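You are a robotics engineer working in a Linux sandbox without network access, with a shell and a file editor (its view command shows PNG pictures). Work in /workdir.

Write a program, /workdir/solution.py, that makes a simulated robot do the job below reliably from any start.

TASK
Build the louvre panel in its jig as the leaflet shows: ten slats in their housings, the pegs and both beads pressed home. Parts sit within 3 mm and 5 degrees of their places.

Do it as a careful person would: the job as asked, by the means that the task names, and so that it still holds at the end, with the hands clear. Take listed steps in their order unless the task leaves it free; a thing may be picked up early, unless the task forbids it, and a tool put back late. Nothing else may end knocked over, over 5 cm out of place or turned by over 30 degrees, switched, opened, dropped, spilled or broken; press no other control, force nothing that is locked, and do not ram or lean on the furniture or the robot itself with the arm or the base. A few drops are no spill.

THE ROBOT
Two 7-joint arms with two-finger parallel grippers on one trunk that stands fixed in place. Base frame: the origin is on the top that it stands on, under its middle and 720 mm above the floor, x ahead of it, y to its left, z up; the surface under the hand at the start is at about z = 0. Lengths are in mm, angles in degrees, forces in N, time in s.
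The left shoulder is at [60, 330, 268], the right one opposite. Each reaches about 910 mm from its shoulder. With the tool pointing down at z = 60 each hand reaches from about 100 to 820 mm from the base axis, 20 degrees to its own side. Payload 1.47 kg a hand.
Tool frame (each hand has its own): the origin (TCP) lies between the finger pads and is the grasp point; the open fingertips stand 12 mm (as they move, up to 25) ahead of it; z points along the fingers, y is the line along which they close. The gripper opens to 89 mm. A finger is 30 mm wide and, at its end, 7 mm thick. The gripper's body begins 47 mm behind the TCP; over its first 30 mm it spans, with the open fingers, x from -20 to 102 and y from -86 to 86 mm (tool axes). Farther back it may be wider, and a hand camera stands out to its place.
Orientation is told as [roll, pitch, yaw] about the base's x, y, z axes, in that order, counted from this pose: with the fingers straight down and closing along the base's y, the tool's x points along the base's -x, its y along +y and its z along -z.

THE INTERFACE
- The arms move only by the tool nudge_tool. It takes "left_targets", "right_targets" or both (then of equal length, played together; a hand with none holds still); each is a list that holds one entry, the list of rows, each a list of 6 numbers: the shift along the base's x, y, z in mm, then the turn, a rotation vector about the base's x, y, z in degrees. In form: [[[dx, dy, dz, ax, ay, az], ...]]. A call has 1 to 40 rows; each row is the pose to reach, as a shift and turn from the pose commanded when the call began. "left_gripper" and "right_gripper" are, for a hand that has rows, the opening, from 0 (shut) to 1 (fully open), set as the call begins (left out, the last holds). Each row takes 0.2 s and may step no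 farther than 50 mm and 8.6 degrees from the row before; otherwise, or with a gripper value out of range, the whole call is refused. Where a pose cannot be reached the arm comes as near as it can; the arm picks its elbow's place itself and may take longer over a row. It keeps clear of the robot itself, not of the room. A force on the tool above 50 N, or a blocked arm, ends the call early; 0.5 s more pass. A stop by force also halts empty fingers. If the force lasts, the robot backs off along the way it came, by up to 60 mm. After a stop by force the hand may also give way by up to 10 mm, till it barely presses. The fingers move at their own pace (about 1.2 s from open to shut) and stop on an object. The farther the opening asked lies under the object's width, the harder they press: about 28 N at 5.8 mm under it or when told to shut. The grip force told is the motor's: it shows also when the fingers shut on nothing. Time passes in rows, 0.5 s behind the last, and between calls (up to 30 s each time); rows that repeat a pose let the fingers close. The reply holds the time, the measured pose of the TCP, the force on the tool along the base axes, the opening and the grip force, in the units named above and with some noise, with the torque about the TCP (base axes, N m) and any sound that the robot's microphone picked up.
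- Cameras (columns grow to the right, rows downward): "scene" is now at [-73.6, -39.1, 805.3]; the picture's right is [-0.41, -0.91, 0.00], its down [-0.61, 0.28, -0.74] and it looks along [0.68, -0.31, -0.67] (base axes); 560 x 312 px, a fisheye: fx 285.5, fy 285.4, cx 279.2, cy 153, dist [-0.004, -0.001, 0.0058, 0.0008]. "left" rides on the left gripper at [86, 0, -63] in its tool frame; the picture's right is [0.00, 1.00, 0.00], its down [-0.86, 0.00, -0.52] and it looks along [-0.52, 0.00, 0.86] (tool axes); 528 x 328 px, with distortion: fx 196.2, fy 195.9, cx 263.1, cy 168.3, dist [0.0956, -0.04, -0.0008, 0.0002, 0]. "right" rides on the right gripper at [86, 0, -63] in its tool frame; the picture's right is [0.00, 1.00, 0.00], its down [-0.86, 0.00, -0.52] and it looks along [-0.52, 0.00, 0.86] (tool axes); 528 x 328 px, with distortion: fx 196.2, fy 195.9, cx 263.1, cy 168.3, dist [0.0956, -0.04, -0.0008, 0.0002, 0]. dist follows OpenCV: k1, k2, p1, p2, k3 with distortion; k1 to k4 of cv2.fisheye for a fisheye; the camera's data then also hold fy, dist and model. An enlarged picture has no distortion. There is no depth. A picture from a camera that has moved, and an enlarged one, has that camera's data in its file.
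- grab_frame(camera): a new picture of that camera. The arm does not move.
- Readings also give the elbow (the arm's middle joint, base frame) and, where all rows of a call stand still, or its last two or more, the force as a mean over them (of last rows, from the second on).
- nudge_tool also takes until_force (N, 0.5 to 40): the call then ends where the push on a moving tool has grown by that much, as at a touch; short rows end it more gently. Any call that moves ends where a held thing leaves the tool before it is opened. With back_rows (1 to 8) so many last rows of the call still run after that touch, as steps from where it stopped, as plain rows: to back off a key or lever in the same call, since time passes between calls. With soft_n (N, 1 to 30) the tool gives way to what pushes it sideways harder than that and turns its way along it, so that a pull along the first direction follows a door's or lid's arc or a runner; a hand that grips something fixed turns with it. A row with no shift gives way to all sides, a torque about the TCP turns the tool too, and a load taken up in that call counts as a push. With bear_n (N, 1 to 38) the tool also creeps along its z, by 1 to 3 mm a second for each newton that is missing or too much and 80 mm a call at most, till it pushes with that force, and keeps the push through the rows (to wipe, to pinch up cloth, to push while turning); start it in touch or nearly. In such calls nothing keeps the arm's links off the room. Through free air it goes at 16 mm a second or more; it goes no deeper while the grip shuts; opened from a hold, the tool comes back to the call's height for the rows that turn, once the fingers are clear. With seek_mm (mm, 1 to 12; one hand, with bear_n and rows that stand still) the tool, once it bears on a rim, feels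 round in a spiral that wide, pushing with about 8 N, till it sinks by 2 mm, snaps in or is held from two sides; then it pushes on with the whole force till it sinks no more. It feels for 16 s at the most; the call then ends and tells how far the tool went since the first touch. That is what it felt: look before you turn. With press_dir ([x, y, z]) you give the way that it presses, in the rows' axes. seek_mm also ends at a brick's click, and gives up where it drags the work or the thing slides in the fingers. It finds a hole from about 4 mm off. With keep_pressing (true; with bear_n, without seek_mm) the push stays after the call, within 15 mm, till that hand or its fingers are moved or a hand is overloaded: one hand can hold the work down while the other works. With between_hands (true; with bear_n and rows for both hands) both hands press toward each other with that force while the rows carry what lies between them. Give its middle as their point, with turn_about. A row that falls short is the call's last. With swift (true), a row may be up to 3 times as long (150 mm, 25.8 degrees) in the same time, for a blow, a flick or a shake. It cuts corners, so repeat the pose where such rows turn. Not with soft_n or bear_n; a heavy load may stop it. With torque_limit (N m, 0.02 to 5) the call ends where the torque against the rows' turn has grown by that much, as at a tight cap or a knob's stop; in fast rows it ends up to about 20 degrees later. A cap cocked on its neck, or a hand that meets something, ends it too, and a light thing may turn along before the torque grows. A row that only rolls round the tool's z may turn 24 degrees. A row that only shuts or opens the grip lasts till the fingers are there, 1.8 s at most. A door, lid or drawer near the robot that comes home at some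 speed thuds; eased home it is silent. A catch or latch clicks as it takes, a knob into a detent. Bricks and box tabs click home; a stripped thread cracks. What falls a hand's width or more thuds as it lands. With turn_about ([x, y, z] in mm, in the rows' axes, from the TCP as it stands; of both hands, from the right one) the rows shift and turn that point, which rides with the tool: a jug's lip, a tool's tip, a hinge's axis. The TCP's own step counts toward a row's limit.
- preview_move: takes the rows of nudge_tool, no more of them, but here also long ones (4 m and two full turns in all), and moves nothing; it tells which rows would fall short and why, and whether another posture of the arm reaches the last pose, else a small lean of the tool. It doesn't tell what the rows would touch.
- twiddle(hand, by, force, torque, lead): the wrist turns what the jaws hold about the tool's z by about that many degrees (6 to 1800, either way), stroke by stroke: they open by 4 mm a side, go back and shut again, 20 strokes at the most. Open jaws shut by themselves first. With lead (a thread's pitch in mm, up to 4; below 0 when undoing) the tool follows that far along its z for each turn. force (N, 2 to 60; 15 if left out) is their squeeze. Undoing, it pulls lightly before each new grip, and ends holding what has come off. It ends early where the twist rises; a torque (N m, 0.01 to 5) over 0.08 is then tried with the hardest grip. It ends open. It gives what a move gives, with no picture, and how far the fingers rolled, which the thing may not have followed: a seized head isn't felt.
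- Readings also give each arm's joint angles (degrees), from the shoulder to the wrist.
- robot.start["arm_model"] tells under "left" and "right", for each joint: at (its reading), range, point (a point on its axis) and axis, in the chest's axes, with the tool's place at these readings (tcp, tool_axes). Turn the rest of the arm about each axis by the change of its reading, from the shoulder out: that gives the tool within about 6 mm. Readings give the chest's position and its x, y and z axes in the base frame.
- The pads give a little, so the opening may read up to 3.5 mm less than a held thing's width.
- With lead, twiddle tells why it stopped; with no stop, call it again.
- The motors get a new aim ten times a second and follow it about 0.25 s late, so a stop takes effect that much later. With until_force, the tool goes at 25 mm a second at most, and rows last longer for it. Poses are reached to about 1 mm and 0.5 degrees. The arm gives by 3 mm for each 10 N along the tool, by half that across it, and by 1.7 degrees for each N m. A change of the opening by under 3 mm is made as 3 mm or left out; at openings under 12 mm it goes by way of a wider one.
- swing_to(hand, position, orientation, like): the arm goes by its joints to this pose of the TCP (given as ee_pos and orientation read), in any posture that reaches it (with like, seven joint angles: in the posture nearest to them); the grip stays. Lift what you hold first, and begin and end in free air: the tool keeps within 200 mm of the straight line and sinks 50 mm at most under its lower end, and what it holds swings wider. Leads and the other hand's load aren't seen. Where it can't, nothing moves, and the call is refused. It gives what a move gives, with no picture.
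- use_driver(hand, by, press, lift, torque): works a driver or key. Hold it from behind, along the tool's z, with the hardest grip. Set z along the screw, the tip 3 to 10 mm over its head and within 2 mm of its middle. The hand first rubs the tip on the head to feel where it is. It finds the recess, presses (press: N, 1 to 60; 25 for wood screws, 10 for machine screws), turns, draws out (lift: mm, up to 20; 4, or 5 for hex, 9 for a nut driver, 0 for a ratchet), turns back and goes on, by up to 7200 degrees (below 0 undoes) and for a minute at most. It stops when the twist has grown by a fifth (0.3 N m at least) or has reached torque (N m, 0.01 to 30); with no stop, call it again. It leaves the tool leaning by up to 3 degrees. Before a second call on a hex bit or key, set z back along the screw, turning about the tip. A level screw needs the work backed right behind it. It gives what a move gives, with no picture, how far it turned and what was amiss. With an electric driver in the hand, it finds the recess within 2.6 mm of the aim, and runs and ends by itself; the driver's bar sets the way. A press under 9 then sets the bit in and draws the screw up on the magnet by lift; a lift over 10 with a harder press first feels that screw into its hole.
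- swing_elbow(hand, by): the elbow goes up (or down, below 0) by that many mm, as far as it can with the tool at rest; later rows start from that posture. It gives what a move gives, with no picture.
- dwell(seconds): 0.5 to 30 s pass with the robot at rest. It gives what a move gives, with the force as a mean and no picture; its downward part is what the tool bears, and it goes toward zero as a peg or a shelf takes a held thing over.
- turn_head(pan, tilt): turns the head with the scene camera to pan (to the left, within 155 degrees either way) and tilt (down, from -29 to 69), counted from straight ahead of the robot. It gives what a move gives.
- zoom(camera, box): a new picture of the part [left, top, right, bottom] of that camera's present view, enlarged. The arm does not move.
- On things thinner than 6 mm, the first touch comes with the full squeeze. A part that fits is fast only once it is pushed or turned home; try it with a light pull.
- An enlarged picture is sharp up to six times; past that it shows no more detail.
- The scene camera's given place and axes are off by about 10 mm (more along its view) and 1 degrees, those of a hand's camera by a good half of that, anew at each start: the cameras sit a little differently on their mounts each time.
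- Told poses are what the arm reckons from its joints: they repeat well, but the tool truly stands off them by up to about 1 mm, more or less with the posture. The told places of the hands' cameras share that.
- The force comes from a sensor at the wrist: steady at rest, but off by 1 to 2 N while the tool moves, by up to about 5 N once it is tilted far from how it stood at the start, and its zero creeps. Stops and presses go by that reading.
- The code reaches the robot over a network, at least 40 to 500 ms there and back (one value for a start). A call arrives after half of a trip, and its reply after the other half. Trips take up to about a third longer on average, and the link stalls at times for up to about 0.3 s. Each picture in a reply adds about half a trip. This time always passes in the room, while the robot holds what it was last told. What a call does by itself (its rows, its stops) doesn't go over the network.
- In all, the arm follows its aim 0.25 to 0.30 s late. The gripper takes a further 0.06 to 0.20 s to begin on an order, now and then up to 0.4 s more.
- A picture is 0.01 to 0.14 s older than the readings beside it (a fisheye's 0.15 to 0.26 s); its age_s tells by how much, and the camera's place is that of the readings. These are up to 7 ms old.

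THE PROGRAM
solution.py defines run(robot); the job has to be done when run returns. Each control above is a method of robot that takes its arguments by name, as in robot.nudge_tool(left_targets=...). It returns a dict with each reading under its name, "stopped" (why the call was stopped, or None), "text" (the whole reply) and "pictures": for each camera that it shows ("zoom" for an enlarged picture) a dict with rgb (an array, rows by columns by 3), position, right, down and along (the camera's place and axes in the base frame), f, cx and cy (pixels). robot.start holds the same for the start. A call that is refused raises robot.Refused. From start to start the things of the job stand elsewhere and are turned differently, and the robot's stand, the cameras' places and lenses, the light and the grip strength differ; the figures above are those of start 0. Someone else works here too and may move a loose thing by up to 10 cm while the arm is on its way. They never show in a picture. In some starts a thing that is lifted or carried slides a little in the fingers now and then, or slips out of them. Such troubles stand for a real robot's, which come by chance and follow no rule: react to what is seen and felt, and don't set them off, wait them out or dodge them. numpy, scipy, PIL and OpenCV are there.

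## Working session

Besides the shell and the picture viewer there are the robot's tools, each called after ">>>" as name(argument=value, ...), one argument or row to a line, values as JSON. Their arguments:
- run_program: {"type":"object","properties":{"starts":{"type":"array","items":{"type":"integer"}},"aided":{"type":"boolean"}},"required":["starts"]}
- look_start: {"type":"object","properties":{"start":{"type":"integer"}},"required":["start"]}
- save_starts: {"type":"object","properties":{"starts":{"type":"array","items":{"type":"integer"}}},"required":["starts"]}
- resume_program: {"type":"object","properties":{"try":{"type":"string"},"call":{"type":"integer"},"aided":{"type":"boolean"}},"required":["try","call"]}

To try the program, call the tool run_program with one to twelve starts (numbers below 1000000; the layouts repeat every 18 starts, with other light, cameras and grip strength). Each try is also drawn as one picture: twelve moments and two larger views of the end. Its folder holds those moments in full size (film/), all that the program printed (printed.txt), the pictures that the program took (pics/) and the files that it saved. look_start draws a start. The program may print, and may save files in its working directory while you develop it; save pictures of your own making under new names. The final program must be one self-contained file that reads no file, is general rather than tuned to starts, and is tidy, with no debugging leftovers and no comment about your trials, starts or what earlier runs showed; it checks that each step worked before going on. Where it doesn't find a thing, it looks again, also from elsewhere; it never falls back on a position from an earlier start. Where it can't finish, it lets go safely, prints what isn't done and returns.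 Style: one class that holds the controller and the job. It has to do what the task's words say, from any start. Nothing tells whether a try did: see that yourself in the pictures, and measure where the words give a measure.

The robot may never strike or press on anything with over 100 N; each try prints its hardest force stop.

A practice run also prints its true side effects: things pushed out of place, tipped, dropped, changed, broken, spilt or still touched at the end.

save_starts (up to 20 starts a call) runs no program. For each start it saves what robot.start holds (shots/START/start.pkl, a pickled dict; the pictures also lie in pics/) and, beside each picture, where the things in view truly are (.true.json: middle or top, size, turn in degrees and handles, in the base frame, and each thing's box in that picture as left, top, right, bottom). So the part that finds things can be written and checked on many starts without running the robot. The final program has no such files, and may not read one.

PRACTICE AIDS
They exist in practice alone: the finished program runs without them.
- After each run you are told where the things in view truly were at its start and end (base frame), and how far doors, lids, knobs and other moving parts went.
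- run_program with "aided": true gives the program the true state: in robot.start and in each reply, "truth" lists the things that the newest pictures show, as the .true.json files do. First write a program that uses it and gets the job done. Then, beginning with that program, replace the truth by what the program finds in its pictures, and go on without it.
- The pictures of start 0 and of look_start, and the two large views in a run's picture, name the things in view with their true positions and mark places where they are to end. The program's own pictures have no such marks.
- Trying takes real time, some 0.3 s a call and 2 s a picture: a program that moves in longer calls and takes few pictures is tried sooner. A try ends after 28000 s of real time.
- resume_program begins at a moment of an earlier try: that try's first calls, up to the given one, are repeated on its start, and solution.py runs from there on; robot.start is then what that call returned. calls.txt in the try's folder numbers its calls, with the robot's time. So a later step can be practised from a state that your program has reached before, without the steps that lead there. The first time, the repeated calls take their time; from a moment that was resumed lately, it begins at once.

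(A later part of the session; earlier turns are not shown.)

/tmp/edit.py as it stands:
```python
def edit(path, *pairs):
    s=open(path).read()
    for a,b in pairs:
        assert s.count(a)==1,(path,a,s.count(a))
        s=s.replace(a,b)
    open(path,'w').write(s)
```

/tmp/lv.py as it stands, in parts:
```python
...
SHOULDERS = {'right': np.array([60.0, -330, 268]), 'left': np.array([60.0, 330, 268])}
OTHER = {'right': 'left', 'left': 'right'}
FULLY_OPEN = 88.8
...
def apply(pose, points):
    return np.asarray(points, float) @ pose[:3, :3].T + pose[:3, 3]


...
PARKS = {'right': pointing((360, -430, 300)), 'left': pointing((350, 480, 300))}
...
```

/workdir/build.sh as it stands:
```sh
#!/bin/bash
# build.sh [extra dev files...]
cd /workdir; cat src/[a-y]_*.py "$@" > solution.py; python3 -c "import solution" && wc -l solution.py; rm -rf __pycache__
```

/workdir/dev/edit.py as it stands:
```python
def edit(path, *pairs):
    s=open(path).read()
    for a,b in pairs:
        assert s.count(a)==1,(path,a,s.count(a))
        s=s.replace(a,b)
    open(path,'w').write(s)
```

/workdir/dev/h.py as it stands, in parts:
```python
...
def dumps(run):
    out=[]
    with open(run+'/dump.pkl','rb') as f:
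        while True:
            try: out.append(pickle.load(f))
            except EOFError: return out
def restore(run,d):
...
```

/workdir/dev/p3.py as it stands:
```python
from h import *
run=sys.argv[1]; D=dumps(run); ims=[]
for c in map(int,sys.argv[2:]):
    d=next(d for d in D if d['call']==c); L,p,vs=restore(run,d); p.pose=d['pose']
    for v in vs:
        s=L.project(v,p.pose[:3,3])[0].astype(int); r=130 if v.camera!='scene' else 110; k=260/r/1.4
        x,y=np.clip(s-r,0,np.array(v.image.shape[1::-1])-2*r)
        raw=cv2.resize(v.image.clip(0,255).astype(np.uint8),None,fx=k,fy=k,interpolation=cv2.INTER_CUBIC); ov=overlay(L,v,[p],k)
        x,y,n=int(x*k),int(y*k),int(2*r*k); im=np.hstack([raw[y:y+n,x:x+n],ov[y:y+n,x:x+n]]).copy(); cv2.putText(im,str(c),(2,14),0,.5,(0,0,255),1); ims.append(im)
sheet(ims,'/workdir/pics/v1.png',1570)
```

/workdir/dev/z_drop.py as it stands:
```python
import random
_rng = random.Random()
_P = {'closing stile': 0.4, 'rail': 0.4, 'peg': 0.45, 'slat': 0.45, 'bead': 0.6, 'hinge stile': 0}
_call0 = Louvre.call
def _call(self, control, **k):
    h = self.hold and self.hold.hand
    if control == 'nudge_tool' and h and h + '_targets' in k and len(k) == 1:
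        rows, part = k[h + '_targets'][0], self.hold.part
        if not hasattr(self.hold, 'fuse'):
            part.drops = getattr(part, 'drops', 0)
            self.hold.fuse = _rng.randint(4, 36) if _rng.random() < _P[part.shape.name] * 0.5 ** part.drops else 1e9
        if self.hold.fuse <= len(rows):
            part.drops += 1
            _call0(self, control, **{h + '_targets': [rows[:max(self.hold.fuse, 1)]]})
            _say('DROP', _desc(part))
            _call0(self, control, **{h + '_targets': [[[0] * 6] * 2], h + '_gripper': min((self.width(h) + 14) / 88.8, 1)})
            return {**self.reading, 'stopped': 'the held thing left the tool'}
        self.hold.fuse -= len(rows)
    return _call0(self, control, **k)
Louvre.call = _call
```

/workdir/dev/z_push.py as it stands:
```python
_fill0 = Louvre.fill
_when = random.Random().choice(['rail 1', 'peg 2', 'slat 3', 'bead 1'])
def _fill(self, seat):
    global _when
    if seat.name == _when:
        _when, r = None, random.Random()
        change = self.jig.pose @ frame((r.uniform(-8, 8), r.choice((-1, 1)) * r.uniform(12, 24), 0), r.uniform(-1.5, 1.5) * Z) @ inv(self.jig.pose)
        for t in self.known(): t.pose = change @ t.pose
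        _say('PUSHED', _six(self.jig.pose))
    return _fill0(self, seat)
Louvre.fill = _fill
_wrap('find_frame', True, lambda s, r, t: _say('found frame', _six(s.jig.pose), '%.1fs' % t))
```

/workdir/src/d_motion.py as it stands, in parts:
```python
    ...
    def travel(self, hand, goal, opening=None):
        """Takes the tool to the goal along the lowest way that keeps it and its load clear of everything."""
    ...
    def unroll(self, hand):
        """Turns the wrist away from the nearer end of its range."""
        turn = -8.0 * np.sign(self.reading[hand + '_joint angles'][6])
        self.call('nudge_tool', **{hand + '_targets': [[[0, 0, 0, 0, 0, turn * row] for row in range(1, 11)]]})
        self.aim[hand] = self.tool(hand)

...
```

```bash
cd /workdir/dev; python3 - <<'E'
from edit import edit
edit('../src/d_motion.py',
("""\"\"\"Turns the wrist away from the nearer end of its range.\"\"\"
        turn = -8.0 * np.sign(self.reading[hand + '_joint angles'][6])
""","""\"\"\"Turns the wrist away from the nearer end of its range; the two arms mirror each other.\"\"\"
        turn = -8.0 * np.sign(self.reading[hand + '_joint angles'][6] * SHOULDERS[hand][1])
"""))
E
cat > z_park.py <<'E'
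def _main(L):
    for hand in OTHER:
        L.unroll(hand); a = np.round(L.reading[hand + '_joint angles']).astype(int).tolist()
        L.travel(hand, PARKS[hand], FULLY_OPEN)
        print(hand, a[6], np.round(L.reading[hand + '_joint angles']).astype(int).tolist())
E
cd ..; ./build.sh dev/z_log.py dev/z_park.py
```

```text
1618 solution.py
```

>>> run_program(
  starts=[82,10,12,14],
  aided=true,
)

```text
start 82: the program ran to its end; ended at 13 s after 4 calls; force stops 0; side effects: none; picture: runs/044_start82/film.png
truly, at the start (base frame, mm): closing stile middle [610.0, 123.0, 32.0], turned 90.0 degrees; louvre rail middle [458.0, -361.0, 24.0], turned 86.0 degrees; louvre rail middle [417.0, -230.0, 32.0], turned 90.0 degrees; louvre slat middle [557.0, 368.0, 33.0], turned 90.0 degrees; louvre slat middle [557.0, 415.0, 33.0], turned 90.0 degrees; louvre slat middle [557.0, 462.0, 33.0], turned 90.0 degrees; louvre slat middle [557.0, 509.0, 33.0], turned 90.0 degrees; louvre slat middle [557.0, 556.0, 33.0], turned 90.0 degrees; louvre slat middle [387.0, 368.0, 33.0], turned 90.0 degrees; louvre slat middle [387.0, 415.0, 33.0], turned 90.0 degrees; louvre slat middle [387.0, 462.0, 33.0], turned 90.0 degrees; louvre slat middle [387.0, 509.0, 33.0], turned 90.0 degrees; louvre slat middle [387.0, 556.0, 33.0], turned 90.0 degrees; cover bead middle [472.0, -167.0, 26.0], turned -180.0 degrees; oak peg middle [587.0, -317.0, 39.0], turned 90.0 degrees; oak peg middle [587.0, -281.0, 39.0], turned 90.0 degrees
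truly, at the end (base frame, mm): closing stile middle [610.0, 123.0, 32.0], turned 90.0 degrees; louvre rail middle [458.0, -361.0, 24.0], turned 86.0 degrees; louvre rail middle [417.0, -230.0, 32.0], turned 90.0 degrees; louvre slat middle [557.0, 368.0, 33.0], turned 90.0 degrees; louvre slat middle [557.0, 415.0, 33.0], turned 90.0 degrees; louvre slat middle [557.0, 462.0, 33.0], turned 90.0 degrees; louvre slat middle [557.0, 509.0, 33.0], turned 90.0 degrees; louvre slat middle [557.0, 556.0, 33.0], turned 90.0 degrees; louvre slat middle [387.0, 368.0, 33.0], turned 90.0 degrees; louvre slat middle [387.0, 415.0, 33.0], turned 90.0 degrees; louvre slat middle [387.0, 462.0, 33.0], turned 90.0 degrees; louvre slat middle [387.0, 509.0, 33.0], turned 90.0 degrees; louvre slat middle [387.0, 556.0, 33.0], turned 90.0 degrees; cover bead middle [472.0, -167.0, 26.0], turned -180.0 degrees; oak peg middle [587.0, -317.0, 39.0], turned 90.0 degrees; oak peg middle [587.0, -281.0, 39.0], turned 90.0 degrees
right -62 [-6, -32, -10, 134, -6, 78, -13]
left -82 [2, -33, -23, 133, -12, 78, -15]

start 10: the program ran to its end; ended at 14 s after 4 calls; force stops 0; side effects: none; picture: runs/044_start10/film.png
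truly, at the start (base frame, mm): closing stile middle [610.0, 123.0, 32.0], turned 90.0 degrees; louvre rail middle [458.0, -361.0, 24.0], turned 86.0 degrees; louvre rail middle [417.0, -230.0, 32.0], turned 90.0 degrees; louvre slat middle [557.0, 368.0, 33.0], turned 90.0 degrees; louvre slat middle [557.0, 415.0, 33.0], turned 90.0 degrees; louvre slat middle [557.0, 462.0, 33.0], turned 90.0 degrees; louvre slat middle [557.0, 509.0, 33.0], turned 90.0 degrees; louvre slat middle [557.0, 556.0, 33.0], turned 90.0 degrees; louvre slat middle [387.0, 368.0, 33.0], turned 90.0 degrees; louvre slat middle [387.0, 415.0, 33.0], turned 90.0 degrees; louvre slat middle [387.0, 462.0, 33.0], turned 90.0 degrees; louvre slat middle [387.0, 509.0, 33.0], turned 90.0 degrees; louvre slat middle [387.0, 556.0, 33.0], turned 90.0 degrees; cover bead middle [472.0, -167.0, 26.0], turned 180.0 degrees; oak peg middle [587.0, -317.0, 39.0], turned 90.0 degrees; oak peg middle [587.0, -281.0, 39.0], turned 90.0 degrees
truly, at the end (base frame, mm): closing stile middle [610.0, 123.0, 32.0], turned 90.0 degrees; louvre rail middle [458.0, -361.0, 24.0], turned 86.0 degrees; louvre rail middle [417.0, -230.0, 32.0], turned 90.0 degrees; louvre slat middle [557.0, 368.0, 33.0], turned 90.0 degrees; louvre slat middle [557.0, 415.0, 33.0], turned 90.0 degrees; louvre slat middle [557.0, 462.0, 33.0], turned 90.0 degrees; louvre slat middle [557.0, 509.0, 33.0], turned 90.0 degrees; louvre slat middle [557.0, 556.0, 33.0], turned 90.0 degrees; louvre slat middle [387.0, 368.0, 33.0], turned 90.0 degrees; louvre slat middle [387.0, 415.0, 33.0], turned 90.0 degrees; louvre slat middle [387.0, 462.0, 33.0], turned 90.0 degrees; louvre slat middle [387.0, 509.0, 33.0], turned 90.0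 degrees; louvre slat middle [387.0, 556.0, 33.0], turned 90.0 degrees; cover bead middle [472.0, -167.0, 26.0], turned 180.0 degrees; oak peg middle [587.0, -317.0, 39.0], turned 90.0 degrees; oak peg middle [587.0, -281.0, 39.0], turned 90.0 degrees
right -58 [4, -34, -18, 134, -10, 79, -9]
left -79 [-5, -32, -18, 132, -9, 78, -18]

start 12: the program ran to its end; ended at 12 s after 4 calls; force stops 0; side effects: none; picture: runs/044_start12/film.png
truly, at the start (base frame, mm): closing stile middle [680.0, -103.0, 32.0], turned -81.0 degrees; louvre rail middle [467.0, -552.0, 32.0], turned 90.0 degrees; louvre rail middle [467.0, -480.0, 32.0], turned 90.0 degrees; louvre slat middle [607.0, 118.0, 33.0], turned 90.0 degrees; louvre slat middle [607.0, 165.0, 33.0], turned 90.0 degrees; louvre slat middle [607.0, 212.0, 33.0], turned 90.0 degrees; louvre slat middle [607.0, 259.0, 33.0], turned 90.0 degrees; louvre slat middle [607.0, 306.0, 33.0], turned 90.0 degrees; louvre slat middle [437.0, 118.0, 33.0], turned 90.0 degrees; louvre slat middle [437.0, 165.0, 33.0], turned 90.0 degrees; louvre slat middle [437.0, 212.0, 33.0], turned 90.0 degrees; louvre slat middle [437.0, 259.0, 33.0], turned 90.0 degrees; louvre slat middle [437.0, 306.0, 33.0], turned 90.0 degrees; cover bead middle [522.0, -417.0, 26.0], turned -180.0 degrees; oak peg middle [637.0, -567.0, 39.0], turned 90.0 degrees; oak peg middle [637.0, -531.0, 39.0], turned 90.0 degrees
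truly, at the end (base frame, mm): closing stile middle [680.0, -103.0, 32.0], turned -81.0 degrees; louvre rail middle [467.0, -552.0, 32.0], turned 90.0 degrees; louvre rail middle [467.0, -480.0, 32.0], turned 90.0 degrees; louvre slat middle [607.0, 118.0, 33.0], turned 90.0 degrees; louvre slat middle [607.0, 165.0, 33.0], turned 90.0 degrees; louvre slat middle [607.0, 212.0, 33.0], turned 90.0 degrees; louvre slat middle [607.0, 259.0, 33.0], turned 90.0 degrees; louvre slat middle [607.0, 306.0, 33.0], turned 90.0 degrees; louvre slat middle [437.0, 118.0, 33.0], turned 90.0 degrees; louvre slat middle [437.0, 165.0, 33.0], turned 90.0 degrees; louvre slat middle [437.0, 212.0, 33.0], turned 90.0 degrees; louvre slat middle [437.0, 259.0, 33.0], turned 90.0 degrees; louvre slat middle [437.0, 306.0, 33.0], turned 90.0 degrees; cover bead middle [522.0, -417.0, 26.0], turned -180.0 degrees; cover bead middle [522.0, -363.0, 26.0], turned -180.0 degrees; pink cloth middle [320.0, 457.0, 21.0], its own corners [[422.0, 506.0, 1.0], [315.0, 480.0, 1.0], [178.0, 382.0, 1.0], [339.0, 522.0, 5.0]], 26% lying open
right -66 [24, -40, -32, 134, -20, 82, 2]
left 57 [-34, -30, 5, 133, 3, 77, -30]

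start 14: the program ran to its end; ended at 13 s after 4 calls; force stops 0; side effects: none; picture: runs/044_start14/film.png
truly, at the start (base frame, mm): closing stile middle [660.0, -177.0, 32.0], turned 90.0 degrees; louvre rail middle [467.0, -602.0, 32.0], turned 90.0 degrees; louvre rail middle [446.0, -535.0, 32.0], turned 81.0 degrees; louvre slat middle [607.0, 68.0, 33.0], turned 90.0 degrees; louvre slat middle [607.0, 115.0, 33.0], turned 90.0 degrees; louvre slat middle [607.0, 162.0, 33.0], turned 90.0 degrees; louvre slat middle [607.0, 209.0, 33.0], turned 90.0 degrees; louvre slat middle [607.0, 256.0, 33.0], turned 90.0 degrees; louvre slat middle [437.0, 68.0, 33.0], turned 90.0 degrees; louvre slat middle [437.0, 115.0, 33.0], turned 90.0 degrees; louvre slat middle [437.0, 162.0, 33.0], turned 90.0 degrees; louvre slat middle [437.0, 209.0, 33.0], turned 90.0 degrees; louvre slat middle [437.0, 256.0, 33.0], turned 90.0 degrees; cover bead middle [522.0, -467.0, 26.0], turned -180.0 degrees; oak peg middle [637.0, -617.0, 39.0], turned 90.0 degrees; oak peg middle [637.0, -581.0, 39.0], turned 90.0 degrees
truly, at the end (base frame, mm): closing stile middle [660.0, -177.0, 32.0], turned 90.0 degrees; louvre rail middle [467.0, -602.0, 32.0], turned 90.0 degrees; louvre rail middle [446.0, -535.0, 32.0], turned 81.0 degrees; louvre slat middle [607.0, 68.0, 33.0], turned 90.0 degrees; louvre slat middle [607.0, 115.0, 33.0], turned 90.0 degrees; louvre slat middle [607.0, 162.0, 33.0], turned 90.0 degrees; louvre slat middle [607.0, 209.0, 33.0], turned 90.0 degrees; louvre slat middle [607.0, 256.0, 33.0], turned 90.0 degrees; louvre slat middle [437.0, 68.0, 33.0], turned 90.0 degrees; louvre slat middle [437.0, 115.0, 33.0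], turned 90.0 degrees; louvre slat middle [437.0, 162.0, 33.0], turned 90.0 degrees; louvre slat middle [437.0, 209.0, 33.0], turned 90.0 degrees; louvre slat middle [437.0, 256.0, 33.0], turned 90.0 degrees; cover bead middle [522.0, -467.0, 26.0], turned -180.0 degrees; cover bead middle [522.0, -413.0, 26.0], turned -180.0 degrees; oak peg middle [637.0, -509.0, 39.0], turned 90.0 degrees
right -70 [29, -41, -34, 133, -22, 83, 4]
left -66 [-8, -31, -15, 133, -8, 78, -20]
```

```bash
cd /workdir; ./build.sh dev/z_log.py dev/z_drop.py dev/z_push.py
```

```text
1645 solution.py
```

>>> run_program(
  starts=[82,61,62,63,65,66],
  aided=true,
)

```text
start 82: the program ran to its end; ended at 6019 s after 2700 calls; force stops 0; side effects: none; picture: runs/045_start82/film.png
truly, at the start (base frame, mm): closing stile middle [610.0, 123.0, 32.0], turned 90.0 degrees; louvre rail middle [458.0, -361.0, 24.0], turned 86.0 degrees; louvre rail middle [417.0, -230.0, 32.0], turned 90.0 degrees; louvre slat middle [557.0, 368.0, 33.0], turned 90.0 degrees; louvre slat middle [557.0, 415.0, 33.0], turned 90.0 degrees; louvre slat middle [557.0, 462.0, 33.0], turned 90.0 degrees; louvre slat middle [557.0, 509.0, 33.0], turned 90.0 degrees; louvre slat middle [557.0, 556.0, 33.0], turned 90.0 degrees; louvre slat middle [387.0, 368.0, 33.0], turned 90.0 degrees; louvre slat middle [387.0, 415.0, 33.0], turned 90.0 degrees; louvre slat middle [387.0, 462.0, 33.0], turned 90.0 degrees; louvre slat middle [387.0, 509.0, 33.0], turned 90.0 degrees; louvre slat middle [387.0, 556.0, 33.0], turned 90.0 degrees; cover bead middle [472.0, -167.0, 26.0], turned -180.0 degrees; oak peg middle [587.0, -317.0, 39.0], turned 90.0 degrees; oak peg middle [587.0,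 -281.0, 39.0], turned 90.0 degrees
truly, at the end (base frame, mm): closing stile middle [529.0, 124.0, 32.0], turned 90.0 degrees; louvre rail middle [447.0, -47.0, 32.0], turned 90.0 degrees; louvre rail middle [447.0, 293.0, 32.0], turned 90.0 degrees; louvre slat middle [447.0, 248.0, 32.0], turned 90.0 degrees; louvre slat middle [446.0, -4.0, 32.0], turned -90.0 degrees; louvre slat middle [447.0, 192.0, 32.0], turned 90.0 degrees; louvre slat middle [447.0, 80.0, 32.0], turned 90.0 degrees; louvre slat middle [447.0, 136.0, 32.0], turned 90.0 degrees; louvre slat middle [447.0, 108.0, 32.0], turned 90.0 degrees; louvre slat middle [447.0, 220.0, 32.0], turned -90.0 degrees; louvre slat middle [447.0, 24.0, 32.0], turned 90.0 degrees; louvre slat middle [447.0, 52.0, 32.0], turned 90.0 degrees; louvre slat middle [447.0, 164.0, 32.0], turned 90.0 degrees; cover bead middle [370.0, 124.0, 50.0], turned -90.0 degrees; oak peg middle [365.0, -46.0, 39.0], turned 19.0 degrees; oak peg middle [529.0, -46.0, 39.0], turned 150.0 degrees
rail 1: the rail slipped out of the fingers
rail 2: the rail slipped out of the fingers
peg 4: the peg slipped out of the fingers
slat 1: the slat slipped out of the fingers
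slat 1: the slat slipped out of the fingers
slat 2: the slat slipped out of the fingers
slat 2: the slat slipped out of the fingers
slat 3: the slat is not where it was
slat 3: the frame is not where it was
slat 3: the frame is not where it was
slat 3: the slat is not where it was
slat 3: the slat is not where it was
slat 3: the slat slipped out of the fingers
slat 3: the slat slipped out of the fingers
slat 4: the slat is not where it was
slat 5: the slat is not where it was
slat 5: the slat slipped out of the fingers
slat 6: the slat is not where it was
slat 7: the slat slipped out of the fingers
slat 8: the slat is not where it was
slat 8: the slat slipped out of the fingers
slat 8: it does not go in
slat 8: the slat slipped out of the fingers
slat 8: it does not go in
slat 8: it does not go in
slat 9: no slat can be taken
slat 10: no slat can be taken
slat 10: the slat slipped out of the fingers
bead 2: the bead is not where it was
bead 2: the bead slipped out of the fingers
bead 2: the fingers missed the bead
The panel is built.

start 61: the program ran to its end; ended at 1328 s after 673 calls; force stops 1, the hardest at 50 N; side effects: none; picture: runs/045_start61/film.png
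truly, at the start (base frame, mm): closing stile middle [660.0, -127.0, 32.0], turned 90.0 degrees; louvre rail middle [395.0, -562.0, 32.0], turned -86.0 degrees; louvre rail middle [467.0, -480.0, 32.0], turned 90.0 degrees; louvre slat middle [607.0, 118.0, 33.0], turned 90.0 degrees; louvre slat middle [607.0, 165.0, 33.0], turned 90.0 degrees; louvre slat middle [607.0, 212.0, 33.0], turned 90.0 degrees; louvre slat middle [607.0, 259.0, 33.0], turned 90.0 degrees; louvre slat middle [607.0, 306.0, 33.0], turned 90.0 degrees; louvre slat middle [437.0, 118.0, 33.0], turned 90.0 degrees; louvre slat middle [437.0, 165.0, 33.0], turned 90.0 degrees; louvre slat middle [437.0, 212.0, 33.0], turned 90.0 degrees; louvre slat middle [437.0, 259.0, 33.0], turned 90.0 degrees; louvre slat middle [437.0, 306.0, 33.0], turned 90.0 degrees; cover bead middle [522.0, -417.0, 26.0], turned -180.0 degrees; oak peg middle [637.0, -567.0, 39.0], turned 90.0 degrees; oak peg middle [637.0, -531.0, 39.0], turned 90.0 degrees
truly, at the end (base frame, mm): closing stile middle [579.0, -126.0, 32.0], turned 90.0 degrees; louvre rail middle [497.0, -297.0, 32.0], turned -90.0 degrees; louvre rail middle [497.0, 43.0, 32.0], turned 90.0 degrees; louvre slat middle [497.0, -30.0, 32.0], turned 90.0 degrees; louvre slat middle [497.0, -86.0, 32.0], turned 90.0 degrees; louvre slat middle [497.0, -142.0, 32.0], turned 90.0 degrees; louvre slat middle [497.0, -198.0, 32.0], turned 90.0 degrees; louvre slat middle [497.0, -254.0, 32.0], turned 90.0 degrees; louvre slat middle [497.0, -2.0, 32.0], turned 90.0 degrees; louvre slat middle [497.0, -58.0, 32.0], turned 90.0 degrees; louvre slat middle [497.0, -114.0, 32.0], turned -90.0 degrees; louvre slat middle [496.0, -170.0, 32.0], turned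 90.0 degrees; louvre slat middle [497.0, -226.0, 32.0], turned 90.0 degrees; cover bead middle [420.0, -127.0, 50.0], turned -90.0 degrees; oak peg middle [415.0, -297.0, 39.0], turned 99.0 degrees; oak peg middle [579.0, -296.0, 39.0], turned 98.0 degrees
closing stile: the closing stile slipped out of the fingers
rail 1: the rail is not where it was
slat 5: the slat slipped out of the fingers
bead 1: the bead is not where it was
bead 1: the frame is not where it was
bead 1: the frame is not where it was
bead 2: the bead slipped out of the fingers
The panel is built.

start 62: the program ran to its end; ended at 1946 s after 885 calls; force stops 0; side effects: none; picture: runs/045_start62/film.png
truly, at the start (base frame, mm): closing stile middle [660.0, -127.0, 32.0], turned 90.0 degrees; louvre rail middle [416.0, -563.0, 32.0], turned -83.0 degrees; louvre rail middle [467.0, -480.0, 32.0], turned 90.0 degrees; louvre slat middle [607.0, 118.0, 33.0], turned 90.0 degrees; louvre slat middle [607.0, 165.0, 33.0], turned 90.0 degrees; louvre slat middle [607.0, 212.0, 33.0], turned 90.0 degrees; louvre slat middle [607.0, 259.0, 33.0], turned 90.0 degrees; louvre slat middle [607.0, 306.0, 33.0], turned 90.0 degrees; louvre slat middle [437.0, 118.0, 33.0], turned 90.0 degrees; louvre slat middle [437.0, 165.0, 33.0], turned 90.0 degrees; louvre slat middle [437.0, 212.0, 33.0], turned 90.0 degrees; louvre slat middle [437.0, 259.0, 33.0], turned 90.0 degrees; louvre slat middle [437.0, 306.0, 33.0], turned 90.0 degrees; cover bead middle [437.0, -417.0, 26.0], turned 175.0 degrees; oak peg middle [637.0, -567.0, 39.0], turned 90.0 degrees; oak peg middle [637.0, -531.0, 39.0], turned 90.0 degrees
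truly, at the end (base frame, mm): closing stile middle [579.0, -126.0, 32.0], turned 90.0 degrees; louvre rail middle [497.0, -296.0, 32.0], turned -90.0 degrees; louvre rail middle [497.0, 43.0, 32.0], turned 90.0 degrees; louvre slat middle [497.0, -58.0, 32.0], turned 90.0 degrees; louvre slat middle [496.0, -114.0, 32.0], turned 90.0 degrees; louvre slat middle [497.0, -170.0, 32.0], turned 90.0 degrees; louvre slat middle [497.0, -198.0, 32.0], turned 90.0 degrees; louvre slat middle [497.0, -254.0, 32.0], turned 90.0 degrees; louvre slat middle [496.0, -2.0, 32.0], turned 90.0 degrees; louvre slat middle [497.0, -30.0, 32.0], turned 90.0 degrees; louvre slat middle [496.0, -86.0, 32.0], turned -90.0 degrees; louvre slat middle [497.0, -142.0, 32.0], turned 90.0 degrees; louvre slat middle [497.0, -226.0, 32.0], turned -90.0 degrees; cover bead middle [420.0, -126.0, 50.0], turned -90.0 degrees; oak peg middle [415.0, -296.0, 39.0], turned 69.0 degrees; oak peg middle [579.0, -296.0, 39.0], turned 89.0 degrees
rail 1: the rail slipped out of the fingers
rail 2: the rail slipped out of the fingers
peg 4: the peg slipped out of the fingers
slat 2: the slat does not sit in the fingers as it should
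slat 4: the slat slipped out of the fingers
slat 9: the slat slipped out of the fingers
slat 9: the fingers missed the slat
slat 9: the slat slipped out of the fingers
bead 1: the bead is not where it was
bead 1: the bead slipped out of the fingers
bead 1: it did not snap in
bead 2: the bead slipped out of the fingers
The panel is built.

start 63: the program ran to its end; ended at 1679 s after 860 calls; force stops 0; side effects: none; picture: runs/045_start63/film.png
truly, at the start (base frame, mm): closing stile middle [660.0, -127.0, 32.0], turned 90.0 degrees; louvre rail middle [445.0, -559.0, 32.0], turned 92.0 degrees; louvre rail middle [467.0, -480.0, 32.0], turned 90.0 degrees; louvre slat middle [607.0, 118.0, 33.0], turned 90.0 degrees; louvre slat middle [607.0, 165.0, 33.0], turned 90.0 degrees; louvre slat middle [607.0, 212.0, 33.0], turned 90.0 degrees; louvre slat middle [607.0, 259.0, 33.0], turned 90.0 degrees; louvre slat middle [607.0, 306.0, 33.0], turned 90.0 degrees; louvre slat middle [437.0, 118.0, 33.0], turned 90.0 degrees; louvre slat middle [437.0, 165.0, 33.0], turned 90.0 degrees; louvre slat middle [437.0, 212.0, 33.0], turned 90.0 degrees; louvre slat middle [437.0, 259.0, 33.0], turned 90.0 degrees; louvre slat middle [437.0, 306.0, 33.0], turned 90.0 degrees; cover bead middle [522.0, -417.0, 26.0], turned -180.0 degrees; oak peg middle [637.0, -567.0, 39.0], turned 90.0 degrees; oak peg middle [637.0, -531.0, 39.0], turned 90.0 degrees
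truly, at the end (base frame, mm): closing stile middle [579.0, -126.0, 32.0], turned 90.0 degrees; louvre rail middle [497.0, -296.0, 32.0], turned 90.0 degrees; louvre rail middle [497.0, 43.0, 32.0], turned 90.0 degrees; louvre slat middle [497.0, -30.0, 32.0], turned 90.0 degrees; louvre slat middle [497.0, -86.0, 32.0], turned 90.0 degrees; louvre slat middle [497.0, -142.0, 32.0], turned 90.0 degrees; louvre slat middle [497.0, -198.0, 32.0], turned 90.0 degrees; louvre slat middle [497.0, -226.0, 32.0], turned -90.0 degrees; louvre slat middle [497.0, -2.0, 32.0], turned 90.0 degrees; louvre slat middle [497.0, -58.0, 32.0], turned 90.0 degrees; louvre slat middle [496.0, -114.0, 32.0], turned 90.0 degrees; louvre slat middle [497.0, -170.0, 32.0], turned 90.0 degrees; louvre slat middle [465.0, 85.0, 24.0], turned 86.0 degrees; cover bead middle [523.0, -417.0, 26.0], turned -180.0 degrees; oak peg middle [415.0, -296.0, 39.0], turned 126.0 degrees; oak peg middle [579.0, -296.0, 39.0], turned 124.0 degrees
rail 1: the rail slipped out of the fingers
rail 2: the rail slipped out of the fingers
peg 1: the peg slipped out of the fingers
slat 5: the slat slipped out of the fingers
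slat 9: the slat slipped out of the fingers
slat 9: the slat slipped out of the fingers
slat 9: the slat slipped out of the fingers
slat 10: no slat can be taken
slat 10: no slat can be taken
slat 10: no slat can be taken
slat 10: no slat can be taken
slat 10: no slat can be taken
slat 10: no slat can be taken
slat 10: no slat can be taken
slat 10: no slat can be taken
slat 10: no slat can be taken
slat 10: no slat can be taken
slat 10: no slat can be taken
slat 10: no slat can be taken
Not done: slat 10, bead 1, bead 2

start 65: the program ran to its end; ended at 1475 s after 822 calls; force stops 0; side effects: none; picture: runs/045_start65/film.png
truly, at the start (base frame, mm): closing stile middle [660.0, -127.0, 32.0], turned 90.0 degrees; louvre rail middle [454.0, -614.0, 23.0], turned -85.0 degrees; louvre rail middle [467.0, -480.0, 32.0], turned 90.0 degrees; louvre slat middle [607.0, 118.0, 33.0], turned 90.0 degrees; louvre slat middle [607.0, 165.0, 33.0], turned 90.0 degrees; louvre slat middle [607.0, 212.0, 33.0], turned 90.0 degrees; louvre slat middle [607.0, 259.0, 33.0], turned 90.0 degrees; louvre slat middle [607.0, 306.0, 33.0], turned 90.0 degrees; louvre slat middle [437.0, 118.0, 33.0], turned 90.0 degrees; louvre slat middle [437.0, 165.0, 33.0], turned 90.0 degrees; louvre slat middle [437.0, 212.0, 33.0], turned 90.0 degrees; louvre slat middle [437.0, 259.0, 33.0], turned 90.0 degrees; louvre slat middle [437.0, 306.0, 33.0], turned 90.0 degrees; cover bead middle [522.0, -417.0, 26.0], turned -180.0 degrees; oak peg middle [637.0, -567.0, 39.0], turned 90.0 degrees; oak peg middle [637.0, -531.0, 39.0], turned 90.0 degrees
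truly, at the end (base frame, mm): closing stile middle [579.0, -127.0, 32.0], turned 90.0 degrees; louvre rail middle [497.0, -297.0, 32.0], turned -90.0 degrees; louvre rail middle [497.0, 43.0, 32.0], turned 90.0 degrees; louvre slat middle [497.0, -30.0, 32.0], turned 90.0 degrees; louvre slat middle [497.0, -86.0, 32.0], turned 90.0 degrees; louvre slat middle [497.0, -254.0, 32.0], turned 90.0 degrees; louvre slat middle [497.0, -170.0, 32.0], turned 90.0 degrees; louvre slat middle [497.0, -198.0, 32.0], turned 90.0 degrees; louvre slat middle [497.0, -2.0, 32.0], turned 90.0 degrees; louvre slat middle [497.0, -58.0, 32.0], turned 90.0 degrees; louvre slat middle [496.0, -114.0, 32.0], turned 90.0 degrees; louvre slat middle [497.0, -142.0, 32.0], turned 90.0 degrees; louvre slat middle [498.0, -226.0, 32.0], turned -90.0 degrees; cover bead middle [420.0, -127.0, 50.0], turned -90.0 degrees; oak peg middle [415.0, -297.0, 39.0], turned 104.0 degrees; oak peg middle [579.0, -297.0, 39.0], turned 91.0 degrees
rail 1: the rail is not where it was
rail 1: the frame is not where it was
rail 1: the frame is not where it was
rail 2: the rail slipped out of the fingers
peg 4: the peg slipped out of the fingers
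slat 6: the slat slipped out of the fingers
slat 8: the slat slipped out of the fingers
slat 10: the slat slipped out of the fingers
bead 2: the bead slipped out of the fingers
bead 2: the bead slipped out of the fingers
The panel is built.

start 66: the program ran to its end; ended at 1366 s after 745 calls; force stops 0; side effects: none; picture: runs/045_start66/film.png
truly, at the start (base frame, mm): closing stile middle [680.0, -103.0, 32.0], turned -81.0 degrees; louvre rail middle [467.0, -552.0, 32.0], turned 90.0 degrees; louvre rail middle [467.0, -480.0, 32.0], turned 90.0 degrees; louvre slat middle [607.0, 118.0, 33.0], turned 90.0 degrees; louvre slat middle [607.0, 165.0, 33.0], turned 90.0 degrees; louvre slat middle [607.0, 212.0, 33.0], turned 90.0 degrees; louvre slat middle [607.0, 259.0, 33.0], turned 90.0 degrees; louvre slat middle [607.0, 306.0, 33.0], turned 90.0 degrees; louvre slat middle [437.0, 118.0, 33.0], turned 90.0 degrees; louvre slat middle [437.0, 165.0, 33.0], turned 90.0 degrees; louvre slat middle [437.0, 212.0, 33.0], turned 90.0 degrees; louvre slat middle [437.0, 259.0, 33.0], turned 90.0 degrees; louvre slat middle [437.0, 306.0, 33.0], turned 90.0 degrees; cover bead middle [522.0, -417.0, 26.0], turned -180.0 degrees; oak peg middle [637.0, -567.0, 39.0], turned 90.0 degrees; oak peg middle [637.0, -531.0, 39.0], turned 90.0 degrees
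truly, at the end (base frame, mm): closing stile middle [580.0, -126.0, 32.0], turned 90.0 degrees; louvre rail middle [497.0, -296.0, 32.0], turned 90.0 degrees; louvre rail middle [497.0, 43.0, 32.0], turned 90.0 degrees; louvre slat middle [498.0, -30.0, 32.0], turned 90.0 degrees; louvre slat middle [499.0, -7.0, 58.0], turned 89.0 degrees; louvre slat middle [607.0, 212.0, 33.0], turned 90.0 degrees; louvre slat middle [607.0, 259.0, 33.0], turned 90.0 degrees; louvre slat middle [607.0, 306.0, 33.0], turned 90.0 degrees; louvre slat middle [497.0, -2.0, 32.0], turned 90.0 degrees; louvre slat middle [637.0, -9.0, 33.0], turned -180.0 degrees; louvre slat middle [498.0, -4.0, 52.0], turned 89.0 degrees; louvre slat middle [437.0, 259.0, 33.0], turned 90.0 degrees; louvre slat middle [437.0, 306.0, 33.0], turned 90.0 degrees; cover bead middle [522.0, -417.0, 26.0], turned -180.0 degrees; oak peg middle [415.0, -296.0, 39.0], turned 89.0 degrees; oak peg middle [580.0, -296.0, 39.0], turned 105.0 degrees
closing stile: the closing stile slipped out of the fingers
peg 4: the peg slipped out of the fingers
slat 3: the slat is not where it was
slat 3: the slat is not where it was
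slat 3: the slat is not where it was
slat 3: the slat slipped out of the fingers
slat 3: the slat slipped out of the fingers
slat 3: it does not go in
slat 3: it does not go in
slat 3: it does not go in
slat 3: it does not go in
slat 3: it does not go in
slat 3: it does not go in
slat 3: it does not go in
Not done: slat 3, slat 4, slat 5, slat 6, slat 7, slat 8, slat 9, slat 10, bead 1, bead 2
```

```bash
cd /workdir; awk '/fill slat 10/{f=1} f' runs/045_start63/log.txt | cut -c1-190 | head -42; echo; awk '/fill slat 3/{f=1} f' runs/045_start66/log.txt | grep -v "^ *held\|refit\| \. #" | cut -c1-150 | head -70
```

```text
> fill slat 10 t=1148
 plan slat@[471.   84.7  24.    5.1 142.  107.1] 0.2s
 > drag slat@[471.   84.7  24.    5.1 142.  107.1] t=1148
  . #646 l  [471.0, 84.7, 93.0] F [0.2, -0.4, 0.8] T [0.09, 0.02, -0.06] w 0.0 J [-18, 20, 50, 124, -21, 45, 46]  
  . #648 l {'until_force': 3} [471.1, 85.3, 54.0] F [0.1, -0.5, 0.9] T [0.11, 0.02, -0.04] w 0.0 J [-7, 22, 39, 125, -22, 39, 47] row 22 (left hand): TOUCH; the commanded pose now lies on th
  . #650 l {'until_force': 12} [470.6, 124.6, 51.5] F [0.2, -0.6, 0.2] T [0.11, 0.04, -0.04] w 0.0 J [-12, 19, 38, 130, -21, 36, 42]  
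 > find slat@None t=1170
  search 0.70 slat@[471.   85.   23.4  74.3  -2.   -3.6] err [-0.   0.  -0.6] yaw 86.0 tilt 66 1.9s
  refit 0.66 last 0.53 slat@[471.   84.6  24.   74.5  -2.2  -3.5] err [-0.  -0.4 -0. ] yaw 86.0 tilt 66 #669
 plan slat@[471.   84.6  24.   74.5  -2.2  -3.5] 0.2s
 > drag slat@[471.   84.6  24.   74.5  -2.2  -3.5] t=1202
  . #670 l  [471.8, 84.0, 93.4] F [-0.2, -0.6, 0.3] T [0.12, -0.03, -0.05] w 0.0 J [-3, 16, 34, 124, -13, 43, 40]  
  . #672 l {'until_force': 3} [470.7, 84.6, 54.4] F [-0.2, 0.1, 1.0] T [0.08, 0.02, -0.05] w 0.0 J [0, 21, 31, 126, -17, 38, 43] row 22 (left hand): TOUCH; the commanded pose now lies on the
  . #674 l {'until_force': 12} [498.6, 113.1, 52.0] F [-0.1, -0.6, 0.1] T [0.11, 0.0, -0.04] w 0.0 J [-3, 22, 30, 124, -18, 38, 39]  
 > find slat@None t=1220
  search 0.70 slat@[471.3  84.9  23.7  75.6  -2.1  -3.5] err [ 0.3 -0.1 -0.3] yaw 86.0 tilt 66 2.0s
  refit 0.66 last 0.52 slat@[471.1  84.8  23.5  75.2  -2.1  -3.5] err [ 0.1 -0.2 -0.5] yaw 86.0 tilt 66 #693
 plan slat@[471.1  84.8  23.5  75.2  -2.1  -3.5] 0.2s
 > drag slat@[471.1  84.8  23.5  75.2  -2.1  -3.5] t=1251
  . #694 l  [471.3, 85.2, 92.7] F [-0.3, -0.6, 0.4] T [0.11, -0.05, -0.03] w 0.0 J [-6, 16, 38, 125, -15, 43, 41]  
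  . #696 l {'until_force': 3} [471.5, 84.7, 54.5] F [-0.3, -0.3, 1.0] T [0.17, 0.05, -0.05] w 0.0 J [-4, 21, 35, 126, -20, 38, 45] row 21 (left hand): TOUCH; the commanded pose now lies on t
  . #698 l {'until_force': 12} [442.9, 112.8, 52.3] F [-0.1, -0.6, 0.2] T [0.12, 0.0, -0.04] w 0.0 J [-8, 15, 36, 135, -16, 34, 42]  
 > find_frame t=1270
 found frame [ 498.  -125.2   -0.     0.    -0.    -0.3] 5.2s
 > find slat@None t=1274
  search 0.69 slat@[470.9  84.9  22.9  76.   -2.   -3.6] err [-0.1 -0.1 -1.1] yaw 86.0 tilt 66 2.1s
  refit 0.66 last 0.52 slat@[471.   84.8  23.9  74.4  -2.2  -3.5] err [-0.  -0.2 -0.1] yaw 86.0 tilt 66 #713
 plan slat@[471.   84.8  23.9  74.4  -2.2  -3.5] 0.2s
 > drag slat@[471.   84.8  23.9  74.4  -2.2  -3.5] t=1305
  . #714 l  [471.0, 84.8, 92.8] F [-0.1, -1.0, 0.5] T [0.17, -0.01, -0.04] w 0.0 J [15, 13, 16, 125, -6, 42, 35]  
  . #715 l {'until_force': 3} [470.8, 84.7, 54.4] F [-0.1, -0.7, 0.3] T [0.14, -0.01, -0.04] w 0.0 J [13, 18, 18, 126, -10, 37, 38] row 22 (left hand): TOUCH; the commanded pose now lies on 
  . #717 l {'until_force': 12} [474.0, 84.7, 54.1] F [0.6, 0.5, 2.6] T [0.14, 0.02, -0.05] w 0.0 J [13, 19, 18, 126, -10, 37, 37] row 3 (left hand): TOUCH; the commanded pose now lies on the
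 > find slat@None t=1320
  search 0.71 slat@[471.3  84.8  23.7  74.9  -2.1  -3.6] err [ 0.3 -0.2 -0.3] yaw 86.0 tilt 66 1.8s
  refit 0.67 last 0.54 slat@[471.1  84.7  23.8  74.8  -2.2  -3.5] err [ 0.1 -0.3 -0.2] yaw 86.0 tilt 66 #730
 plan slat@[471.1  84.7  23.8  74.8  -2.2  -3.5] 0.2s
 > drag slat@[471.1  84.7  23.8  74.8  -2.2  -3.5] t=1346
  . #731 l  [471.2, 84.7, 93.0] F [-0.4, -1.1, 0.4] T [0.19, -0.05, -0.05] w 0.0 J [9, 14, 22, 125, -8, 42, 36]  
  . #732 l {'until_force': 3} [471.0, 85.2, 54.1] F [-0.4, -0.3, 0.7] T [0.14, 0.02, -0.05] w 0.0 J [11, 19, 20, 126, -11, 37, 38] row 22 (left hand): TOUCH; the commanded pose now lies on t
  . #734 l {'until_force': 12} [434.1, 84.3, 55.4] F [4.2, 2.0, 6.9] T [0.16, 0.01, -0.06] w 0.0 J [11, 13, 22, 134, -9, 34, 40]  
 > find slat@None t=1363
  search 0.70 slat@[464.9  85.1  23.6  74.6  -1.6  -3.3] err [-0.1  0.1 -0.4] yaw 87.0 tilt 66 1.7s

> fill slat 3 t=621
 > pick left grip [  0.    0.   34.1   0.    0.  180. ] w6 o24 of slat@[428.  152.5  32.8  -0.1   0.   -0. ] t=621
  !! pick the slat is not where it was
 > find slat@None t=626
  search 0.69 slat@[438.  311.3  34.9  -0.1 -30.3 177. ] err [1.  5.3 1.9] yaw 90.0 tilt 0 1.9s
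 > pick left grip [  0.    0.   34.1   0.    0.  180. ] w6 o24 of slat@[597.8 152.8  32.6  -0.1  -0.    0.1] t=652
  !! pick the slat is not where it was
 > find slat@None t=656
  search 0.75 slat@[608.  310.5  34.8  -1.  -27.5 177.1] err [1.  4.5 1.8] yaw 90.0 tilt 0 2.0s
 > pick left grip [  0.    0.   34.1   0.    0.  180. ] w6 o24 of slat@[427.3 199.4  33.1  -0.   -0.    0.1] t=684
  !! pick the slat is not where it was
 > find_frame t=688
 found frame [ 496.4 -126.5   -0.     0.    -0.    -0.1] 4.6s
 > find slat@None t=692
  search 0.86 slat@[437.5 212.4  32.8  -0.    0.1  -0.2] err [ 0.5  0.4 -0.2] yaw 90.0 tilt 0 1.8s
 > pick left grip [  0.    0.   34.1   0.    0.  180. ] w6 o24 of slat@[437.3 212.4  33.2  -0.2   0.1  -0.2] t=723
 > insert slat 3 t=738
  DROP slat@[496.6 -10.9  80.  -45.1   0.2  -0.2]
  !! insert the slat slipped out of the fingers
 > find slat@None t=743
  search 0.73 slat@[608.2 164.8  32.7  -0.6   0.1  -0.4] err [ 1.2 -0.2 -0.3] yaw 90.0 tilt 0 2.1s
 > pick left grip [  0.    0.   34.1   0.    0.  180. ] w6 o24 of slat@[607.2 165.3  33.2   0.1   0.1  -0.2] t=780
 > insert slat 3 t=795
  frame 0.67 [496.77, -125.76, -0.1]
  DROP slat@[497.4 -23.1  65.6 -44.9   0.1  -0. ]
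  !! insert the slat slipped out of the fingers
 > find slat@None t=803
  search 0.73 slat@[438.7 164.5  33.9  -0.1  -0.1  -0.3] err [ 1.7 -0.5  0.9] yaw 90.0 tilt 0 2.2s
 > pick left grip [  0.    0.   34.1   0.    0.  180. ] w6 o24 of slat@[437.2 165.4  32.8  -0.1   0.1  -0.2] t=839
 > insert slat 3 t=853
  frame 0.71 [496.89, -125.68, -0.08]
  frame 0.68 [496.98, -125.39, -0.1]
  !! insert it does not go in
 > lay_down t=903
 > find_frame t=917
 found frame [ 497.  -125.4   -0.     0.    -0.    -0.1] 4.8s
 > find slat@None t=923
  search 0.72 slat@[638.8  -4.9  33.2   0.   -0.  -90.4] err [0.8 0.1 0.2] yaw 180.0 tilt 0 2.2s
 > pick left grip [-20.    0.   34.1   0.    0.  180. ] w6 o24 of slat@[638.9  -4.9  33.1   0.    0.1 -90.4] t=956
 > insert slat 3 t=976
  frame 0.64 [497.07, -125.8, -0.2]
  frame 0.62 [497.06, -125.25, -0.24]
  !! insert it does not go in
 > insert slat 3 t=1029
  frame 0.62 [496.95, -125.62, -0.2]
  frame 0.61 [497.09, -126.25, -0.21]
  !! insert it does not go in
 > insert slat 3 t=1078
  frame 0.63 [497.18, -125.56, -0.19]
  frame 0.61 [497.31, -125.37, -0.23]
  !! insert it does not go in
 > lay_down t=1126
 > find_frame t=1140
 found frame [ 497.3 -125.4   -0.1    0.    -0.    -0.2] 4.8s
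 > find slat@None t=1145
  search 0.74 slat@[637.8  -6.   33.3   0.    0.1  89.9] err [-0.2  0.   0.3] yaw -180.0 tilt 0 2.1s
 > pick left grip [20.   0.  34.1  0.   0.   0. ] w6 o24 of slat@[639.3  -5.9  33.   -3.6  -3.8  89.7] t=1178
 > insert slat 3 t=1198
  frame 0.66 [497.64, -125.63, -0.18]
  frame 0.64 [497.54, -125.2, -0.19]
  !! insert it does not go in
 > insert slat 3 t=1250
  frame 0.66 [497.52, -125.62, -0.19]
  frame 0.65 [497.57, -125.27, -0.22]
  !! insert it does not go in
 > insert slat 3 t=1299
  frame 0.68 [497.26, -125.8, -0.18]
  frame 0.66 [497.71, -125.15, -0.2]
  !! insert it does not go in
 > lay_down t=1347
```

```bash
cd /workdir/dev; python3 p3.py ../runs/045_start63 669; python3 - <<'E'
from h import *
run='../runs/045_start63'; d=next(d for d in dumps(run) if d['call']==669); L,p,vs=restore(run,d); p.pose=d['pose']
print(apply(p.pose,[(x,0,z) for x in (-72,72) for z in (-18,18)]))
E
cd ..; grep -B3 -A8 "> drag" runs/045_start82/log.txt | cut -c1-170
```

```text
[[400.24 107.08  19.24]
 [398.04  72.49  28.98]
 [543.92  97.53  17.83]
 [541.71  62.94  27.57]]
  refit 0.35 last 0.35 slat@[383.   41.2  19.4  85.7   0.8  23.5] err [-64.  -10.8 -12.6] yaw 90.0 tilt 46 #2423
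 plan slat@[383.   41.2  19.4  85.7   0.8  23.5] 0.5s
 plan slat@[578.4 232.5  18.4  68.   69.   69.9] 0.2s
 > drag slat@[383.   41.2  19.4  85.7   0.8  23.5] t=5394
  . #2425 l  [383.1, 41.0, 88.2] F [0.3, -1.0, -5.6] T [0.11, 0.08, 0.0] w 0.0 J [-17, 12, 59, 134, -16, 41, 54]  
  . #2427 l {'until_force': 3} [383.3, 41.0, 73.0] F [0.3, -0.9, -5.8] T [0.12, 0.06, -0.01] w 0.0 J [-15, 15, 56, 135, -20, 38, 56] row 10 (left hand): TOUCH; the comman
  . #2429 l {'until_force': 12} [357.5, 66.6, 73.0] F [2.3, -4.0, -0.4] T [0.1, 0.03, 0.0] w 0.0 J [-22, 4, 63, 144, -7, 34, 47]  
 > find slat@None t=5420
  search 0.65 slat@[ 453.1   28.1   38.4   33.8 -125.  -121. ] err [0.1 0.1 0.4] yaw 180.0 tilt 86 2.2s
  refit 0.69 last 0.60 slat@[ 453.1   27.8   38.6   33.6 -125.8 -120.1] err [ 0.1 -0.2  0.6] yaw 180.0 tilt 86 #2447
 > find slat@None t=5454
  search 0.64 slat@[578.5 232.5  18.9  67.2  68.   70.6] err [ 0.5 -0.5  0.9] yaw 1.0 tilt 90 2.3s
--
  height 0.2 True yaw -0
> fill slat 10 t=5594
 plan slat@[578.4 232.5  18.5  68.1  69.   69.9] 0.2s
 > drag slat@[578.4 232.5  18.5  68.1  69.   69.9] t=5594
  . #2509 l  [578.7, 232.2, 88.1] F [0.2, -0.8, -5.7] T [0.08, 0.07, -0.02] w 0.0 J [-7, 23, 19, 113, -10, 46, 18]  
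  . #2510 l {'until_force': 3} [578.9, 232.6, 45.1] F [-0.1, -1.1, -4.7] T [0.13, 0.07, -0.01] w 0.0 J [-6, 27, 18, 114, -12, 40, 19] row 23 (left hand): TOUCH; the comma
  . #2512 l {'until_force': 12} [619.0, 231.7, 45.2] F [-2.4, -0.2, 0.2] T [0.02, 0.08, -0.01] w 0.0 J [-5, 34, 16, 104, -13, 45, 18]  
 > find slat@None t=5613
  search 0.61 slat@[613.3 231.1  18.9  70.1 -69.8 -68.4] err [ 0.3 -0.9  0.9] yaw 1.0 tilt 90 2.0s
  refit 0.69 last 0.65 slat@[613.4 231.1  18.8  69.2 -69.1 -68.7] err [ 0.4 -0.9  0.8] yaw 1.0 tilt 90 #2527
 plan slat@[613.4 231.1  18.8  69.2 -69.1 -68.7] 4.0s 
      left [ 20.   22.5  -0.   -0.  127.3 127.3] w36 
```

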